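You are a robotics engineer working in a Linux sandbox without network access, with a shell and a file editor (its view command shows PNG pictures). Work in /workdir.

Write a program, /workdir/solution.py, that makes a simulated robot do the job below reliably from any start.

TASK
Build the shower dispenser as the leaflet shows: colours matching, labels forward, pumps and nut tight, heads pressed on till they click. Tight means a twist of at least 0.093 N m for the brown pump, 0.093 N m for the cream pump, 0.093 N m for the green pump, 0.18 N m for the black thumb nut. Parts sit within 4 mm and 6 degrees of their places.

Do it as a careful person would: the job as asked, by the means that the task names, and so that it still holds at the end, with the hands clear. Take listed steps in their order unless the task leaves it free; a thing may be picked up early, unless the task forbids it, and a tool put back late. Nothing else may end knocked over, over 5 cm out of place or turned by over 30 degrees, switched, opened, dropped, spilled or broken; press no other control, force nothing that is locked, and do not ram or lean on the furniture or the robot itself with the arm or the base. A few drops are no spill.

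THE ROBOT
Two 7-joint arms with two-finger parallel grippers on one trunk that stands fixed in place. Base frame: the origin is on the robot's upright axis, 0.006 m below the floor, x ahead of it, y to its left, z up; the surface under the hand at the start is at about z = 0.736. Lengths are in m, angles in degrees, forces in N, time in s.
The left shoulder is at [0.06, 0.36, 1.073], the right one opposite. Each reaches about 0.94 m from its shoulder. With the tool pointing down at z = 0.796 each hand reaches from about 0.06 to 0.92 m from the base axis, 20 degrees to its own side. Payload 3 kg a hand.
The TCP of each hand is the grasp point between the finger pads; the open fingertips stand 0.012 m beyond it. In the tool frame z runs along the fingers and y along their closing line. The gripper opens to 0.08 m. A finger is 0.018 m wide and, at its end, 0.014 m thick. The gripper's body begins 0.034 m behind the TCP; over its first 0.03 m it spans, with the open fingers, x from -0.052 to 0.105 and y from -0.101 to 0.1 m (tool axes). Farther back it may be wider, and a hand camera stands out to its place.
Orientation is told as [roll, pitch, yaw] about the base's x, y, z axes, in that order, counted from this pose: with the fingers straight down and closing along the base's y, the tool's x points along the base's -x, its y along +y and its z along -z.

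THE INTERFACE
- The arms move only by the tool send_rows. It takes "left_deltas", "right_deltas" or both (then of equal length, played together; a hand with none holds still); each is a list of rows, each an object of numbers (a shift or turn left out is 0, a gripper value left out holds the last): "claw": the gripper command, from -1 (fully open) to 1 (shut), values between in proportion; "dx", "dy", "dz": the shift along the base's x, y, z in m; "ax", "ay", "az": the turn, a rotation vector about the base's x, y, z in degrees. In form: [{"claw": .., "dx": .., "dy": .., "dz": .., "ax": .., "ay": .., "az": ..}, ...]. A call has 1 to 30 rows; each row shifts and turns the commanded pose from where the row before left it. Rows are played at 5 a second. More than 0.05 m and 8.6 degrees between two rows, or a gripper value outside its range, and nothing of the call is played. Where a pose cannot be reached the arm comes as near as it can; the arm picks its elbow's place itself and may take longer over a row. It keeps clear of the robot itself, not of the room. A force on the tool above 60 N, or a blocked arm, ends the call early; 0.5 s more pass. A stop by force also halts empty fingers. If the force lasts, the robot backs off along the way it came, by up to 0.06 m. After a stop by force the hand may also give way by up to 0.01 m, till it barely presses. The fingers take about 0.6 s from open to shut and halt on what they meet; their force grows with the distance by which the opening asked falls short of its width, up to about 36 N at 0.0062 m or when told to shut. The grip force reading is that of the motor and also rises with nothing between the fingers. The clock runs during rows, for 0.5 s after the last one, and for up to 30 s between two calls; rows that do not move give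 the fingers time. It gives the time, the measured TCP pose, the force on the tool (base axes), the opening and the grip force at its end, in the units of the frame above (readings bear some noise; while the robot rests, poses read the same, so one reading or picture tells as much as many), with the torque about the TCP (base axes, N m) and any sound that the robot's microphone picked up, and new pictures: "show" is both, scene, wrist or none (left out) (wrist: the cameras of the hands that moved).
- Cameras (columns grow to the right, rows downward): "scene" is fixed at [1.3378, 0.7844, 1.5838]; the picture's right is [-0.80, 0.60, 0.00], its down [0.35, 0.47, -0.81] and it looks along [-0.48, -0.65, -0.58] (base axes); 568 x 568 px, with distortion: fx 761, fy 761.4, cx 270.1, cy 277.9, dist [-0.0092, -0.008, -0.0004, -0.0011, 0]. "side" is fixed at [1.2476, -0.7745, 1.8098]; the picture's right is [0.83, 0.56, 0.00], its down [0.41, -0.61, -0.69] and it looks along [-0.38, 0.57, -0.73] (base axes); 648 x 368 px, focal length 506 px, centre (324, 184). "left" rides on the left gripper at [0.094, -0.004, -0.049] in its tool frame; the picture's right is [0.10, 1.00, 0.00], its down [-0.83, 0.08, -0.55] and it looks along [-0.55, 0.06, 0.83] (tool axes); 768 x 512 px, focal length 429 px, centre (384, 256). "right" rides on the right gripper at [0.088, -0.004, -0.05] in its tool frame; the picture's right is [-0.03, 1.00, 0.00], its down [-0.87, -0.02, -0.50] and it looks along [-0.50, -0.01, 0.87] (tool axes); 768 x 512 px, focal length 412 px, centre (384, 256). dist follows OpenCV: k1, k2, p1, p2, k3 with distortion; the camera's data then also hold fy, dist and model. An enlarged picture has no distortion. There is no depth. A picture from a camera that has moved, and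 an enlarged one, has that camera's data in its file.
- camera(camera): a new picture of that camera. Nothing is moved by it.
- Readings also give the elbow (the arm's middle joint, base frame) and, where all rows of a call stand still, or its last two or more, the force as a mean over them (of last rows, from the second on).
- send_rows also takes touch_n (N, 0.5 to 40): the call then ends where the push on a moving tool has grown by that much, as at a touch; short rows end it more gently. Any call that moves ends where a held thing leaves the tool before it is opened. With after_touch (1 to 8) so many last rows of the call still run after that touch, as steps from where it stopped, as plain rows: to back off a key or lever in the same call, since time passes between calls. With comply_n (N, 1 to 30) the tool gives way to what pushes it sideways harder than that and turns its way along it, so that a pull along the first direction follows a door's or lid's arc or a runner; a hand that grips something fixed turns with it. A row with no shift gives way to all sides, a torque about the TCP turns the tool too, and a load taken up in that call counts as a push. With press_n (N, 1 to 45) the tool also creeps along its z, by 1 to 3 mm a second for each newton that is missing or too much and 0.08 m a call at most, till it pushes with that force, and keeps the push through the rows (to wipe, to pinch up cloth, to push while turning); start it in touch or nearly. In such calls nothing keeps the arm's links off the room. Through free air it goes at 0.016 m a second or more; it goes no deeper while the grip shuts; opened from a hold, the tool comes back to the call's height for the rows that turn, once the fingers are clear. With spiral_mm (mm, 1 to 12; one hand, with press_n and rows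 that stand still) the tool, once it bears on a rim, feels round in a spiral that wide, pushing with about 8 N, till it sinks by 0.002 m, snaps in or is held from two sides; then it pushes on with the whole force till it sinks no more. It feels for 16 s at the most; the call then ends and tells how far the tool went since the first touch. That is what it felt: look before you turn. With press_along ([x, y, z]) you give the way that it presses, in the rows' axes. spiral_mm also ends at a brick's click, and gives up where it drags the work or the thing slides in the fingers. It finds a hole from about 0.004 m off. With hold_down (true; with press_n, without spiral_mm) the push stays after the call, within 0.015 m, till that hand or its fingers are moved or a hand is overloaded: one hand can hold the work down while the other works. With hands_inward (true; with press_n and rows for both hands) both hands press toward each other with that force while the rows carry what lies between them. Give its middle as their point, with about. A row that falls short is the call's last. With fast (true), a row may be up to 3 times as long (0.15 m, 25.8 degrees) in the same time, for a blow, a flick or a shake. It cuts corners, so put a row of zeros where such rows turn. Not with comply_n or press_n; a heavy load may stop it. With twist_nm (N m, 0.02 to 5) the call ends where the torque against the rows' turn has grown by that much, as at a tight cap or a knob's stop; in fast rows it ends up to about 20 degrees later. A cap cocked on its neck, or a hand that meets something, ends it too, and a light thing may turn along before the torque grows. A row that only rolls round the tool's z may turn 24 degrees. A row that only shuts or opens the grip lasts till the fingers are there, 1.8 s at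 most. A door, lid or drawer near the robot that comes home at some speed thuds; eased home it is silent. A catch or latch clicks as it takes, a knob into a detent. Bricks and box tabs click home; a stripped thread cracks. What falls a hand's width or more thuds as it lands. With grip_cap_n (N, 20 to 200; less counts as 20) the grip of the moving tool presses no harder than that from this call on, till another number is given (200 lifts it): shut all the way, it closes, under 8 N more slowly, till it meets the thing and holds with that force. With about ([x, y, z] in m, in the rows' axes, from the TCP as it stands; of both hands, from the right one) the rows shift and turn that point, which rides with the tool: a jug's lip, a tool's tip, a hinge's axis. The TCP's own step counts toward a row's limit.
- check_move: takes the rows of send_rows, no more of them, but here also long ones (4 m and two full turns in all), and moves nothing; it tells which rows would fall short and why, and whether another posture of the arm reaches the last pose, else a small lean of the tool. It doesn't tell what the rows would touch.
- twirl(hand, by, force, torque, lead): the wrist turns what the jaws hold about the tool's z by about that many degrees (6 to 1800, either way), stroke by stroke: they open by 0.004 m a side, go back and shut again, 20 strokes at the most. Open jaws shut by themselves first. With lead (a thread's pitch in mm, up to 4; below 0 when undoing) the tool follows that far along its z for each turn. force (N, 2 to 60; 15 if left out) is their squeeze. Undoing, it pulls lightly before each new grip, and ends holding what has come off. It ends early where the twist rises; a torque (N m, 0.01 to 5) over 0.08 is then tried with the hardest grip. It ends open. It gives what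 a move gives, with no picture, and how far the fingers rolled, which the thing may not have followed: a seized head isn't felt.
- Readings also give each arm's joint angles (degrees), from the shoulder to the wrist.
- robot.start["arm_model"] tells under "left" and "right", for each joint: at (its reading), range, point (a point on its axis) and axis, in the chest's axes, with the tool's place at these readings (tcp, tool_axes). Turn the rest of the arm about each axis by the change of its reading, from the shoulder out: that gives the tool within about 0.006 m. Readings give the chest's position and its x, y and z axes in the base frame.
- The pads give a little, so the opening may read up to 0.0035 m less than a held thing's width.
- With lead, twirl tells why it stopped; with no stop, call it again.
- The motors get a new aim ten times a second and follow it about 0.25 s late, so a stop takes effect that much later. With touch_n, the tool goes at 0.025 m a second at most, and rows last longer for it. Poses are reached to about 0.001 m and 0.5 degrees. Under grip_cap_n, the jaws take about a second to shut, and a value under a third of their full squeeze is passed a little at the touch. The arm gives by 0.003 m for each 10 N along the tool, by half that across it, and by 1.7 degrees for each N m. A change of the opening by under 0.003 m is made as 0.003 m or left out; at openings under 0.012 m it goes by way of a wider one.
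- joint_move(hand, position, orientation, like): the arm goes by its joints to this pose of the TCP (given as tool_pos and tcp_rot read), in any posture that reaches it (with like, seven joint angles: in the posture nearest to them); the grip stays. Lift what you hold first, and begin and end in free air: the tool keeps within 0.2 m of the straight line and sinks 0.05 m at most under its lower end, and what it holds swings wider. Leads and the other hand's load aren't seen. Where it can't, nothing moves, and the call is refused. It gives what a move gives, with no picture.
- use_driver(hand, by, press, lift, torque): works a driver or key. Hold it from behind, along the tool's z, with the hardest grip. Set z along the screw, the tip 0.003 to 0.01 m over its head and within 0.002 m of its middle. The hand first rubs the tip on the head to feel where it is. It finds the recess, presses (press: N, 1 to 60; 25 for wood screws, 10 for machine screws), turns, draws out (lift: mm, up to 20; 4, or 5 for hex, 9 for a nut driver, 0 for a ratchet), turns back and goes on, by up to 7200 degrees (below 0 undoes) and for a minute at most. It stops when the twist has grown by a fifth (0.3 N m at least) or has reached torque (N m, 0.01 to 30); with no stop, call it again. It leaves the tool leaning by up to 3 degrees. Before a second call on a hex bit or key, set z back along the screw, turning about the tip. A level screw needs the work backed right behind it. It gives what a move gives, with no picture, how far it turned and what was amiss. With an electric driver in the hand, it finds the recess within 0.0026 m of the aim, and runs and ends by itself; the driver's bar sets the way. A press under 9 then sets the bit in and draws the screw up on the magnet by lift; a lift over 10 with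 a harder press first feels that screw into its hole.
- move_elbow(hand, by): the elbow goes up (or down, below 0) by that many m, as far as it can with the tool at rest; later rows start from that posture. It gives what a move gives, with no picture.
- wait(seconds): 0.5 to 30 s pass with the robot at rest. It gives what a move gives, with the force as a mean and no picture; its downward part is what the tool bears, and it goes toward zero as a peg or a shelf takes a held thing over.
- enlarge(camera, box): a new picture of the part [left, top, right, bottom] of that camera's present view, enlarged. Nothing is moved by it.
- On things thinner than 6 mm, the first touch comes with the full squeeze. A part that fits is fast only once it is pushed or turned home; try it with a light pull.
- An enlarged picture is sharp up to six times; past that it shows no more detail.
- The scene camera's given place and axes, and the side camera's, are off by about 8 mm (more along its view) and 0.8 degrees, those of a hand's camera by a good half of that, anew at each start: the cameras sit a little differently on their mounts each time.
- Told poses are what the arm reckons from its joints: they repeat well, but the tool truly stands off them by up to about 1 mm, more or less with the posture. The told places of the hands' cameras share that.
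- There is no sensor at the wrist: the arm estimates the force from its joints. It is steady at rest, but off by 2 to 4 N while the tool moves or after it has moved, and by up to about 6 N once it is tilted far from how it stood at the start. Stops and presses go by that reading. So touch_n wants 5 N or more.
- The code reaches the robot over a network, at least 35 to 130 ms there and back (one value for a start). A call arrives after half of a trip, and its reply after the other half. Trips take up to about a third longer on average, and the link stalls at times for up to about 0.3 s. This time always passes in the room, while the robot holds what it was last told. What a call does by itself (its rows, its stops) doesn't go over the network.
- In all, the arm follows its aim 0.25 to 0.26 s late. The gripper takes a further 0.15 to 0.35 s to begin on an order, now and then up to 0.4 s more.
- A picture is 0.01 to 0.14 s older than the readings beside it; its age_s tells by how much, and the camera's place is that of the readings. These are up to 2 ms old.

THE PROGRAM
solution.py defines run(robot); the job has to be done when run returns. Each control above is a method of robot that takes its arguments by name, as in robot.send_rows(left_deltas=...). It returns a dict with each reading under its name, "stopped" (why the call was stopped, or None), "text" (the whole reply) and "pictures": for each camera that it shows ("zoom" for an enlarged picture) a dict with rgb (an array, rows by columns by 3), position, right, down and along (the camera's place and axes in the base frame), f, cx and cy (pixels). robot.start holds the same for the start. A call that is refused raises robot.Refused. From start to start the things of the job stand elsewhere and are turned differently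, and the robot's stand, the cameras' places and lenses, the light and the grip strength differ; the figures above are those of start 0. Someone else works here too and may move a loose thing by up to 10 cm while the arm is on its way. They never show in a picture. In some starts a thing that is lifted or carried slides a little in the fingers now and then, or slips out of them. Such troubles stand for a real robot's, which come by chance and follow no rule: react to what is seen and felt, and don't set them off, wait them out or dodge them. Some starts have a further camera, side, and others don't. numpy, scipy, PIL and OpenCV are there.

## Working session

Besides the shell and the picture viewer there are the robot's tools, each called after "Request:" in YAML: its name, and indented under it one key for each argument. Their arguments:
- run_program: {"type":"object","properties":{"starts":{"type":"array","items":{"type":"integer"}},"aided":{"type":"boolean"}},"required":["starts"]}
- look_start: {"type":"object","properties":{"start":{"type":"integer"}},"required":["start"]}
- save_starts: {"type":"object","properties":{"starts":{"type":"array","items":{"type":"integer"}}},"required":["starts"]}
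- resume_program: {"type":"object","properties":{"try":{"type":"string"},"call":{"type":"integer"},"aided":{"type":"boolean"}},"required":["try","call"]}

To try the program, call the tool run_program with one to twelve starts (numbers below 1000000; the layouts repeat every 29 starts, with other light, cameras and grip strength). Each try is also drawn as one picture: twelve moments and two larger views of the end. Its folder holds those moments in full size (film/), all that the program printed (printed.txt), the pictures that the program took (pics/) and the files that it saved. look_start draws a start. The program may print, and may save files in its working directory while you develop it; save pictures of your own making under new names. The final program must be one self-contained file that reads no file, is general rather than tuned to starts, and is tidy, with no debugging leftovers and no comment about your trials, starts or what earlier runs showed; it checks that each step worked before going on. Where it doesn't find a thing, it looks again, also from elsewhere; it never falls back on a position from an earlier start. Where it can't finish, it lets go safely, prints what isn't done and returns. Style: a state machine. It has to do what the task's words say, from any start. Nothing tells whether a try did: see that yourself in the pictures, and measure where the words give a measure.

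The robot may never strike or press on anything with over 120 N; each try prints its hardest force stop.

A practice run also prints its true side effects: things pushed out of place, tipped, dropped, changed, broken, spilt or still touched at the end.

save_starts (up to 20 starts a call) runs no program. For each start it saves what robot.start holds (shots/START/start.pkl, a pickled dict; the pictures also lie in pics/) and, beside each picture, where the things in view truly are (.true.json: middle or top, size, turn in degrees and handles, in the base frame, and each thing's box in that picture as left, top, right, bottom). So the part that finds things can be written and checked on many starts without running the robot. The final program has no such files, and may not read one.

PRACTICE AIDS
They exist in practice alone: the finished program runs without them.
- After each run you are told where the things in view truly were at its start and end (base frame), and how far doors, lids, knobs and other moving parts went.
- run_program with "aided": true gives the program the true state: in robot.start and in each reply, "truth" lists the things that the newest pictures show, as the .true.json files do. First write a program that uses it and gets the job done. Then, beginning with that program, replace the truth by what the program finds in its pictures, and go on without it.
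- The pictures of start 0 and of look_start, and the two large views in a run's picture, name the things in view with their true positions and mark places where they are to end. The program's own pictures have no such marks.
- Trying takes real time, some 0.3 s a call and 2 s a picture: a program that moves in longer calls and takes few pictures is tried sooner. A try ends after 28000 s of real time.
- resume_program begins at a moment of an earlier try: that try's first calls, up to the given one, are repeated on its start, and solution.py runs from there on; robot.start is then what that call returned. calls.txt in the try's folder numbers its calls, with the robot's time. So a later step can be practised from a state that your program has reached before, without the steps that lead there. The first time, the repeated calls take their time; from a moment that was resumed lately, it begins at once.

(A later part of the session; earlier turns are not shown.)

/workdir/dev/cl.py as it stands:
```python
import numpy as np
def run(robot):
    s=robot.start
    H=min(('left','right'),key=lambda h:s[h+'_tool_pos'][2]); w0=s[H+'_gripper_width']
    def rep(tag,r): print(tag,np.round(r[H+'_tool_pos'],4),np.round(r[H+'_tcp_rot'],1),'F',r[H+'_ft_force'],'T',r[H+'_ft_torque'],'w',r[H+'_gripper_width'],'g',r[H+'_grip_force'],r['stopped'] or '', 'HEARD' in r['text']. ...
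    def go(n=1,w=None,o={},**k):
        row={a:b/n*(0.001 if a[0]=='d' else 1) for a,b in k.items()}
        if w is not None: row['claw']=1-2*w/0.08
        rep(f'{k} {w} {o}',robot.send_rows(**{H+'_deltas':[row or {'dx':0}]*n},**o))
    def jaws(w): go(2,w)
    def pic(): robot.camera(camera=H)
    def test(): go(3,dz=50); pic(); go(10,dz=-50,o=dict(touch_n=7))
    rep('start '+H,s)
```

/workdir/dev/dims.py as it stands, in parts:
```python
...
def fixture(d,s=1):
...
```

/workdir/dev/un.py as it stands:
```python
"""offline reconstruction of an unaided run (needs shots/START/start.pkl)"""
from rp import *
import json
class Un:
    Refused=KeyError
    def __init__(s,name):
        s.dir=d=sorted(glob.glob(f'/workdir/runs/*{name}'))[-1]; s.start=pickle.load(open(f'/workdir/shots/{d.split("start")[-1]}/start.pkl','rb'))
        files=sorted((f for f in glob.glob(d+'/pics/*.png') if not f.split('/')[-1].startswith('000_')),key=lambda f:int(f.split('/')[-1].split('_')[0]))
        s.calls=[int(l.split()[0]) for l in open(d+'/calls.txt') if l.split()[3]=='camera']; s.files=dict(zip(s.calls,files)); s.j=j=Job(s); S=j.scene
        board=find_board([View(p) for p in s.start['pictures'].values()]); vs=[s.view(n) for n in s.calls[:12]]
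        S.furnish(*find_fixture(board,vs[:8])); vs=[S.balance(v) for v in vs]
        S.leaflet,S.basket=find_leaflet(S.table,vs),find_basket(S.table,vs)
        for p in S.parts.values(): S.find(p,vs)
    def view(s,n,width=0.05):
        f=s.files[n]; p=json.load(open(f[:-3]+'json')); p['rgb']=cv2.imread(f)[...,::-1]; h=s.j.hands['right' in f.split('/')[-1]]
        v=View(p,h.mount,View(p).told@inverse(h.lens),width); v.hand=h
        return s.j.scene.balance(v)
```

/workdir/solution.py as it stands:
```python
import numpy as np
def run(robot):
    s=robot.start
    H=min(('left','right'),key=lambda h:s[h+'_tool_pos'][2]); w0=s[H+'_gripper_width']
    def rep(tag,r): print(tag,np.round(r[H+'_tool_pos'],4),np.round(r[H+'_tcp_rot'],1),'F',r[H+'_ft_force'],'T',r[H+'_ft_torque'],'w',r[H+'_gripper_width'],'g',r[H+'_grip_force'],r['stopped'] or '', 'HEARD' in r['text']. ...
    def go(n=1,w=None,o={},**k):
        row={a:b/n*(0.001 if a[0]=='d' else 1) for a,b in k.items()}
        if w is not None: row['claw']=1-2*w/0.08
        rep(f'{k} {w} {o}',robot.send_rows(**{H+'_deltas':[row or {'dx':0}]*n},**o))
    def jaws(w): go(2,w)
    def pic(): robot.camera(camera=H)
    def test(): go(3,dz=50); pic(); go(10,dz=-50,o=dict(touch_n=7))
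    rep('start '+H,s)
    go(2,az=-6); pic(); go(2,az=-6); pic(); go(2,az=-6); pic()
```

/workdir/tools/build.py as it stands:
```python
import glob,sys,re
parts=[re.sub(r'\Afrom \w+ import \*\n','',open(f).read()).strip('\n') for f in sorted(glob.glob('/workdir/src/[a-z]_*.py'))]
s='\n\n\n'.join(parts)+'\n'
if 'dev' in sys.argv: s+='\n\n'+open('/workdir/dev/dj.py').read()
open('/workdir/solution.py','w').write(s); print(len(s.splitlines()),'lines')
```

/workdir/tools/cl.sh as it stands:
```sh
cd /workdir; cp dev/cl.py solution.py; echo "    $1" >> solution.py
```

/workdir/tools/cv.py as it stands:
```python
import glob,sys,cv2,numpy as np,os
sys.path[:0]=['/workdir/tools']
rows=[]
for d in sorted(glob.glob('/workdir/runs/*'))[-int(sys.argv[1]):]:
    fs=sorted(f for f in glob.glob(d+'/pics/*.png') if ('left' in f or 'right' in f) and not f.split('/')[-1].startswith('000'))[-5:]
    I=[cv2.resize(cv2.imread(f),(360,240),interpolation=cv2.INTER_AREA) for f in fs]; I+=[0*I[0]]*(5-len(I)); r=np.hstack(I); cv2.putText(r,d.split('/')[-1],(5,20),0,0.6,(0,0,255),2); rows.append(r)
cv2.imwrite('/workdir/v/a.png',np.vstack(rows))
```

Request:
resume_program:
  try: "063_start5012"
  call: 290

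```text
start 5012: the program ran to its end; ended at 617 s after 7 calls; force stops 0; side effects: shower set pump2 is still touched; picture: runs/066_start5012/film.png
truly, at the start (base frame, m): brown dispenser bottle middle [0.727, -0.141, 0.789], turned 110.0 degrees; cream dispenser bottle middle [0.826, -0.279, 0.781], turned 2.0 degrees; green dispenser bottle middle [0.67, -0.094, 0.789], turned -124.0 degrees; lock plate middle [0.85, -0.121, 0.752], turned -161.0 degrees; brown pump middle [0.738, 0.261, 0.759], turned 79.0 degrees; cream pump middle [0.627, 0.004, 0.75], turned 7.0 degrees; green pump middle [0.542, 0.341, 0.759], turned -158.0 degrees; black thumb nut middle [0.761, 0.381, 0.751], turned -101.0 degrees; brown pump head middle [0.621, 0.084, 0.753], turned -104.0 degrees; cream pump head middle [0.687, 0.371, 0.753], turned -39.0 degrees; green pump head middle [0.829, 0.22, 0.753], turned -148.0 degrees; shower dispenser leaflet middle [0.465, 0.029, 0.862], turned 104.0 degrees; dispenser holder middle [0.717, 0.09, 0.803], turned 104.0 degrees; dispenser work board middle [0.746, 0.097, 0.774], turned 104.0 degrees
truly, at the end (base frame, m): brown dispenser bottle middle [0.742, 0.034, 0.797], turned 103.0 degrees; cream dispenser bottle middle [0.729, 0.092, 0.797], turned 103.0 degrees; green dispenser bottle middle [0.716, 0.153, 0.798], turned 103.0 degrees; lock plate middle [0.85, -0.121, 0.752], turned -161.0 degrees; brown pump middle [0.733, 0.263, 0.757], turned 163.0 degrees; cream pump middle [0.627, 0.004, 0.75], turned 7.0 degrees; green pump middle [0.717, 0.153, 0.821], turned -65.0 degrees; black thumb nut middle [0.761, 0.381, 0.751], turned -101.0 degrees; brown pump head middle [0.788, 0.325, 0.753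], turned -60.0 degrees; cream pump head middle [0.687, 0.371, 0.753], turned -39.0 degrees; green pump head middle [0.829, 0.22, 0.753], turned -148.0 degrees; dispenser holder middle [0.717, 0.09, 0.803], turned 103.0 degrees; dispenser work board middle [0.746, 0.097, 0.774], turned 104.0 degrees; shower dispenser leaflet middle [0.465, 0.029, 0.862], turned 104.0 degrees
start left [0.7131 0.1519 0.8497] [ -0.5  -0.1 -69.6] F [-5.1, 1.3, 1.3] T [-0.12, -0.3, -0.13] w 0.0406 g 0.1  
{} 0 {} [0.7146 0.1523 0.8497] [ -0.5  -0.1 -69.6] F [-2.8, 2.5, 0.9] T [-0.36, -0.31, -0.12] w 0.0282 g 47.2  
{} 0.0406 {} [0.7145 0.1522 0.8497] [ -0.5  -0.1 -69.6] F [-2.9, 1.7, 0.4] T [-0.29, -0.27, -0.12] w 0.0403 g 0.1  
{} 0 {} [0.7146 0.1522 0.8497] [ -0.5  -0.1 -69.6] F [-2.9, 1.9, 0.7] T [-0.28, -0.26, -0.16] w 0.0282 g 47.6  
{} 0.0406 {} [0.7137 0.1515 0.85  ] [ -0.6   0.  -69.6] F [-5.1, 1.2, 1.2] T [-0.13, -0.06, -0.13] w 0.04 g 0.1
```

```bash
cd /workdir; sh tools/cl.sh "go(2,dz=-2); pic(); go(2,dz=-2); pic(); go(2,dz=-2); pic(); go(2,dz=-2); pic(); go(2,dz=8); pic()"
```

```text
(no output)
```

Request:
resume_program:
  try: "063_start5012"
  call: 290

```text
start 5012: the program ran to its end; ended at 617 s after 10 calls; force stops 0; side effects: the hand isn't clear of shower set pump2; picture: runs/067_start5012/film.png
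truly, at the start (base frame, m): brown dispenser bottle middle [0.727, -0.141, 0.789], turned 110.0 degrees; cream dispenser bottle middle [0.826, -0.279, 0.781], turned 2.0 degrees; green dispenser bottle middle [0.67, -0.094, 0.789], turned -124.0 degrees; lock plate middle [0.85, -0.121, 0.752], turned -161.0 degrees; brown pump middle [0.738, 0.261, 0.759], turned 79.0 degrees; cream pump middle [0.627, 0.004, 0.75], turned 7.0 degrees; green pump middle [0.542, 0.341, 0.759], turned -158.0 degrees; black thumb nut middle [0.761, 0.381, 0.751], turned -101.0 degrees; brown pump head middle [0.621, 0.084, 0.753], turned -104.0 degrees; cream pump head middle [0.687, 0.371, 0.753], turned -39.0 degrees; green pump head middle [0.829, 0.22, 0.753], turned -148.0 degrees; shower dispenser leaflet middle [0.465, 0.029, 0.862], turned 104.0 degrees; dispenser holder middle [0.717, 0.09, 0.803], turned 104.0 degrees; dispenser work board middle [0.746, 0.097, 0.774], turned 104.0 degrees
truly, at the end (base frame, m): brown dispenser bottle middle [0.742, 0.034, 0.797], turned 103.0 degrees; cream dispenser bottle middle [0.729, 0.092, 0.797], turned 103.0 degrees; green dispenser bottle middle [0.715, 0.151, 0.797], turned 103.0 degrees; lock plate middle [0.85, -0.121, 0.752], turned -161.0 degrees; brown pump middle [0.733, 0.263, 0.757], turned 163.0 degrees; cream pump middle [0.627, 0.004, 0.75], turned 7.0 degrees; green pump middle [0.715, 0.151, 0.819], turned -65.0 degrees; black thumb nut middle [0.761, 0.381, 0.751], turned -101.0 degrees; brown pump head middle [0.788, 0.325, 0.753], turned -60.0 degrees; cream pump head middle [0.687, 0.371, 0.753], turned -39.0 degrees; green pump head middle [0.829, 0.22, 0.753], turned -148.0 degrees; dispenser holder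 middle [0.718, 0.09, 0.803], turned 103.0 degrees; dispenser work board middle [0.746, 0.097, 0.774], turned 104.0 degrees; shower dispenser leaflet middle [0.465, 0.029, 0.862], turned 104.0 degrees
start left [0.7131 0.1519 0.8497] [ -0.5  -0.1 -69.6] F [-5.1, 1.3, 1.3] T [-0.12, -0.3, -0.13] w 0.0406 g 0.1  
{'dz': -2} None {} [0.7145 0.1528 0.8476] [ -0.4  -0.2 -69.5] F [-3.0, 1.3, 1.2] T [-0.06, -0.24, 0.02] w 0.0409 g 0.1  
{'dz': -2} None {} [0.7143 0.1524 0.8454] [ -0.4  -0.2 -69.5] F [-3.0, 1.6, 1.4] T [-0.17, -0.22, 0.08] w 0.0409 g 0.1  
{'dz': -2} None {} [0.7144 0.1526 0.8433] [ -0.5  -0.2 -69.5] F [-3.2, 0.9, 1.7] T [-0.07, -0.23, -0.07] w 0.0409 g 0.2  
{'dz': -2} None {} [0.7145 0.1525 0.8427] [ -0.4  -0.2 -69.5] F [-3.4, 1.8, 3.8] T [-0.07, -0.26, -0.08] w 0.0409 g 0.1  
{'dz': 8} None {} [0.7143 0.1527 0.8495] [ -0.4  -0.2 -69.5] F [-3.0, 1.5, -0.3] T [-0.15, -0.31, -0.36] w 0.0409 g 0.1
```

```bash
cd /workdir; sh tools/cl.sh "go(2,az=-6); pic(); go(2,az=-6); pic(); go(2,az=-6); pic()"
```

```text
(no output)
```

Request:
resume_program:
  try: "063_start5012"
  call: 290

```text
start 5012: the program ran to its end; ended at 615 s after 6 calls; force stops 0; side effects: the hand isn't clear of shower set pump2; picture: runs/068_start5012/film.png
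truly, at the start (base frame, m): brown dispenser bottle middle [0.727, -0.141, 0.789], turned 110.0 degrees; cream dispenser bottle middle [0.826, -0.279, 0.781], turned 2.0 degrees; green dispenser bottle middle [0.67, -0.094, 0.789], turned -124.0 degrees; lock plate middle [0.85, -0.121, 0.752], turned -161.0 degrees; brown pump middle [0.738, 0.261, 0.759], turned 79.0 degrees; cream pump middle [0.627, 0.004, 0.75], turned 7.0 degrees; green pump middle [0.542, 0.341, 0.759], turned -158.0 degrees; black thumb nut middle [0.761, 0.381, 0.751], turned -101.0 degrees; brown pump head middle [0.621, 0.084, 0.753], turned -104.0 degrees; cream pump head middle [0.687, 0.371, 0.753], turned -39.0 degrees; green pump head middle [0.829, 0.22, 0.753], turned -148.0 degrees; shower dispenser leaflet middle [0.465, 0.029, 0.862], turned 104.0 degrees; dispenser holder middle [0.717, 0.09, 0.803], turned 104.0 degrees; dispenser work board middle [0.746, 0.097, 0.774], turned 104.0 degrees
truly, at the end (base frame, m): brown dispenser bottle middle [0.742, 0.034, 0.797], turned 103.0 degrees; cream dispenser bottle middle [0.729, 0.092, 0.797], turned 103.0 degrees; green dispenser bottle middle [0.715, 0.152, 0.797], turned 103.0 degrees; lock plate middle [0.85, -0.121, 0.752], turned -161.0 degrees; brown pump middle [0.733, 0.263, 0.757], turned 163.0 degrees; cream pump middle [0.627, 0.004, 0.75], turned 7.0 degrees; green pump middle [0.715, 0.152, 0.819], turned -66.0 degrees; black thumb nut middle [0.761, 0.381, 0.751], turned -101.0 degrees; brown pump head middle [0.788, 0.325, 0.753], turned -60.0 degrees; cream pump head middle [0.687, 0.371, 0.753], turned -39.0 degrees; green pump head middle [0.829, 0.22, 0.753], turned -148.0 degrees; dispenser holder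 middle [0.718, 0.09, 0.803], turned 103.0 degrees; dispenser work board middle [0.746, 0.097, 0.774], turned 104.0 degrees; shower dispenser leaflet middle [0.465, 0.029, 0.862], turned 104.0 degrees
start left [0.7131 0.1519 0.8497] [ -0.5  -0.1 -69.6] F [-5.1, 1.3, 1.3] T [-0.12, -0.3, -0.13] w 0.0406 g 0.1  
{'az': -6} None {} [0.714  0.1526 0.85  ] [ -0.3  -0.5 -75.6] F [-1.7, 1.6, 0.0] T [-0.35, -0.15, -0.12] w 0.0409 g 0.0  
{'az': -6} None {} [0.7141 0.1527 0.85  ] [ -0.5  -0.2 -81.5] F [-2.8, 1.4, 1.0] T [-0.27, -0.23, -0.06] w 0.0409 g 0.2  
{'az': -6} None {} [0.714  0.1524 0.85  ] [ -0.5  -0.2 -87.3] F [-2.2, 0.3, 0.9] T [-0.09, -0.21, -0.12] w 0.0409 g 0.0
```

```bash
cd /workdir; python tools/cv.py 3
```

```text
(no output)
```

View /workdir/v/a.png

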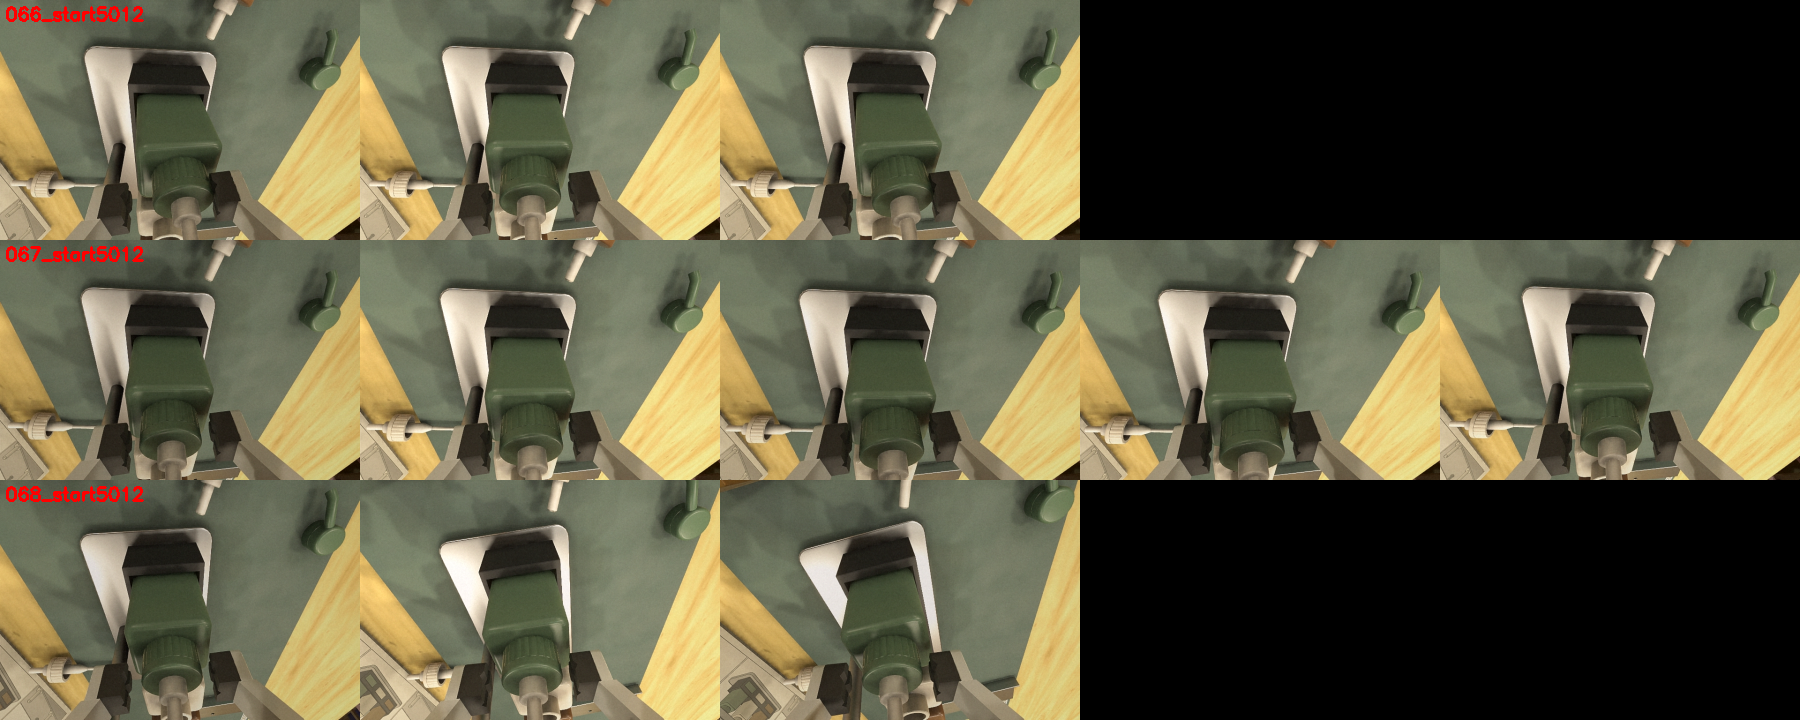

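```bash
cd /workdir; sed -n 768p runs/063_start5009/calls.txt; cat > dev/t101.py <<'EOF'
from un import *
for st in (5012,5009):
    U=Un(f'063_start{st}'); j=U.j; S=j.scene
    U.view(278 if st==5012 else 765)
    pickle.dump(dict(start=U.start,unit=S.unit,fix=S.fixture.pose,mounts=[dict(h.mount.__dict__) for h in j.hands],parts={k:p.pose for k,p in S.parts.items()}),open(f'/workdir/cache/cl{st}.pkl','wb'))
EOF
cd dev; OPENBLAS_NUM_THREADS=1 nohup python t101.py > /tmp/t101.txt 2>&1 &
cd /workdir; sed -i 's/def test(): .*/def test(): go(1,dz=12); pic(); go(3,dz=-12,o=dict(touch_n=7))/' dev/cl.py; sh tools/cl.sh "pic(); test(); go(2,dz=-3,o=dict(touch_n=8)); go(1,dz=3); test(); go(2,dz=-5,o=dict(touch_n=8)); go(1,dz=5); test()"
```

```text
768 1918.7 s send_rows
```

Request:
resume_program:
  try: "063_start5009"
  call: 768

```text
start 5009: the program ran to its end; ended at 1929 s after 14 calls; force stops 0; side effects: the hand isn't clear of shower set head0; picture: runs/069_start5009/film.png
truly, at the start (base frame, m): brown dispenser bottle middle [0.572, -0.379, 0.781], turned 133.0 degrees; cream dispenser bottle middle [0.63, -0.571, 0.77], turned 77.0 degrees; green dispenser bottle middle [0.598, -0.308, 0.781], turned -144.0 degrees; lock plate middle [0.793, -0.417, 0.741], turned 97.0 degrees; brown pump middle [0.753, 0.056, 0.747], turned -38.0 degrees; cream pump middle [0.57, 0.025, 0.739], turned -177.0 degrees; green pump middle [0.603, 0.103, 0.739], turned 176.0 degrees; black thumb nut middle [0.855, -0.027, 0.74], turned -38.0 degrees; brown pump head middle [0.798, 0.142, 0.742], turned 21.0 degrees; cream pump head middle [0.568, -0.214, 0.742], turned -62.0 degrees; green pump head middle [0.84, -0.108, 0.742], turned 51.0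 degrees; shower dispenser leaflet middle [0.421, -0.129, 0.863], turned 77.0 degrees; dispenser holder middle [0.678, -0.173, 0.796], turned 77.0 degrees; dispenser work board middle [0.709, -0.18, 0.765], turned 77.0 degrees
truly, at the end (base frame, m): brown dispenser bottle middle [0.676, -0.239, 0.789], turned 76.0 degrees; cream dispenser bottle middle [0.691, -0.177, 0.789], turned 77.0 degrees; green dispenser bottle middle [0.705, -0.113, 0.789], turned 75.0 degrees; lock plate middle [0.671, -0.171, 0.852], turned 77.0 degrees; brown pump middle [0.676, -0.239, 0.813], turned -21.0 degrees; cream pump middle [0.691, -0.177, 0.813], turned -45.0 degrees; green pump middle [0.705, -0.113, 0.813], turned 44.0 degrees; black thumb nut middle [0.642, -0.165, 0.854], turned -142.0 degrees; brown pump head middle [0.688, 0.059, 0.816], turned 2.0 degrees; cream pump head middle [0.704, -0.18, 0.871], turned 77.0 degrees; green pump head middle [0.84, -0.108, 0.742], turned 51.0 degrees; dispenser work board middle [0.709, -0.18, 0.765], turned 77.0 degrees; dispenser holder middle [0.679, -0.174, 0.796], turned 77.0 degrees; shower dispenser leaflet middle [0.421, -0.129, 0.863], turned 77.0 degrees
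start left [0.6765 0.0666 0.8231] [ -0.1   0.  -60.2] F [1.2, -0.6, -0.3] T [0.05, 0.12, 0.11] w 0.0518 g 0.1  
{'dz': 12} None {} [0.6764 0.0668 0.8347] [ -0.1   0.  -60.2] F [1.9, -1.6, -2.1] T [-0.09, 0.26, -0.13] w 0.0518 g 0.1  
{'dz': -12} None {'touch_n': 7} [0.6765 0.0668 0.823 ] [ -0.1   0.  -60.2] F [1.0, -0.3, -1.2] T [-0.1, 0.17, 0.07] w 0.0518 g 0.1  
{'dz': -3} None {'touch_n': 8} [0.6767 0.0669 0.8199] [ -0.1   0.  -60.2] F [-0.1, 0.5, -0.8] T [-0.29, -0.1, 0.06] w 0.0518 g 0.1  
{'dz': 3} None {} [0.6767 0.0671 0.8223] [ -0.1   0.  -60.2] F [0.5, 0.5, -1.5] T [-0.15, 0.12, -0.01] w 0.0518 g 0.1  
{'dz': 12} None {} [0.6764 0.0671 0.8344] [ -0.1   0.  -60.2] F [1.5, 0.2, -1.2] T [-0.2, 0.07, 0.04] w 0.0518 g 0.1  
{'dz': -12} None {'touch_n': 7} [0.6768 0.0668 0.8228] [ -0.1   0.  -60.2] F [1.3, -0.2, -0.1] T [-0.21, 0.12, 0.11] w 0.0518 g 0.1  
{'dz': -5} None {'touch_n': 8} [0.6767 0.0664 0.8185] [ -0.1   0.  -60.2] F [1.3, -0.9, -0.1] T [-0.09, 0.04, 0.11] w 0.0518 g 0.1  
{'dz': 5} None {} [0.6768 0.0667 0.8225] [ -0.1   0.  -60.2] F [2.0, -1.0, -1.5] T [-0.06, 0.2, 0.07] w 0.0518 g 0.1  
{'dz': 12} None {} [0.6766 0.0668 0.8352] [ -0.1   0.  -60.2] F [2.3, 0.2, 0.0] T [-0.13, 0.22, -0.09] w 0.0518 g 0.0  
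{'dz': -12} None {'touch_n': 7} [0.6767 0.0668 0.8231] [ -0.1   0.  -60.2] F [1.2, 0.4, 0.4] T [-0.28, 0.1, 0.04] w 0.0518 g 0.0
```

```bash
cd /workdir; cat /tmp/t101.txt; python tools/cv.py 1
```

```text
(no output)
```

View /workdir/v/a.png

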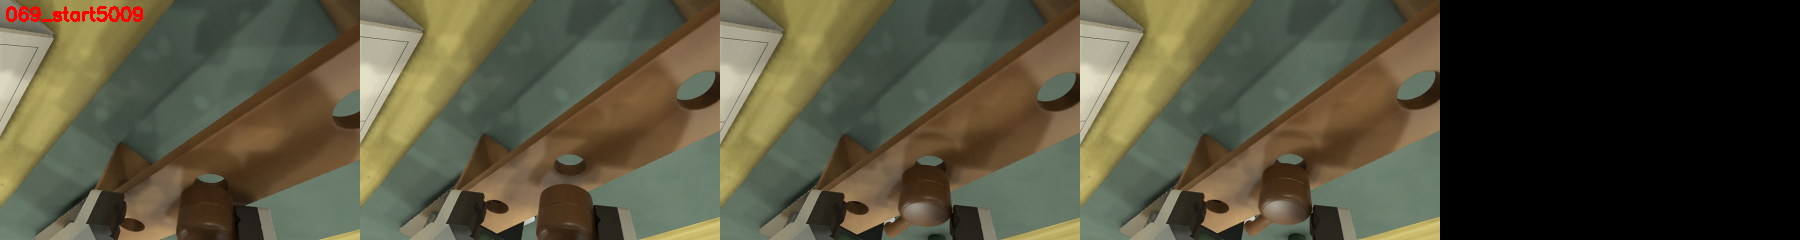

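```bash
cd /workdir && python tools/build.py && wc -l src/* && cat src/g_job.py
```

```text
2833 lines
      0 src/__pycache__
    282 src/a_geometry.py
    130 src/b_models.py
    416 src/c_vision.py
    405 src/d_scene.py
    465 src/e_arm.py
    575 src/f_plan.py
    554 src/g_job.py
   2827 totalwc: src/__pycache__: Is a directory
```

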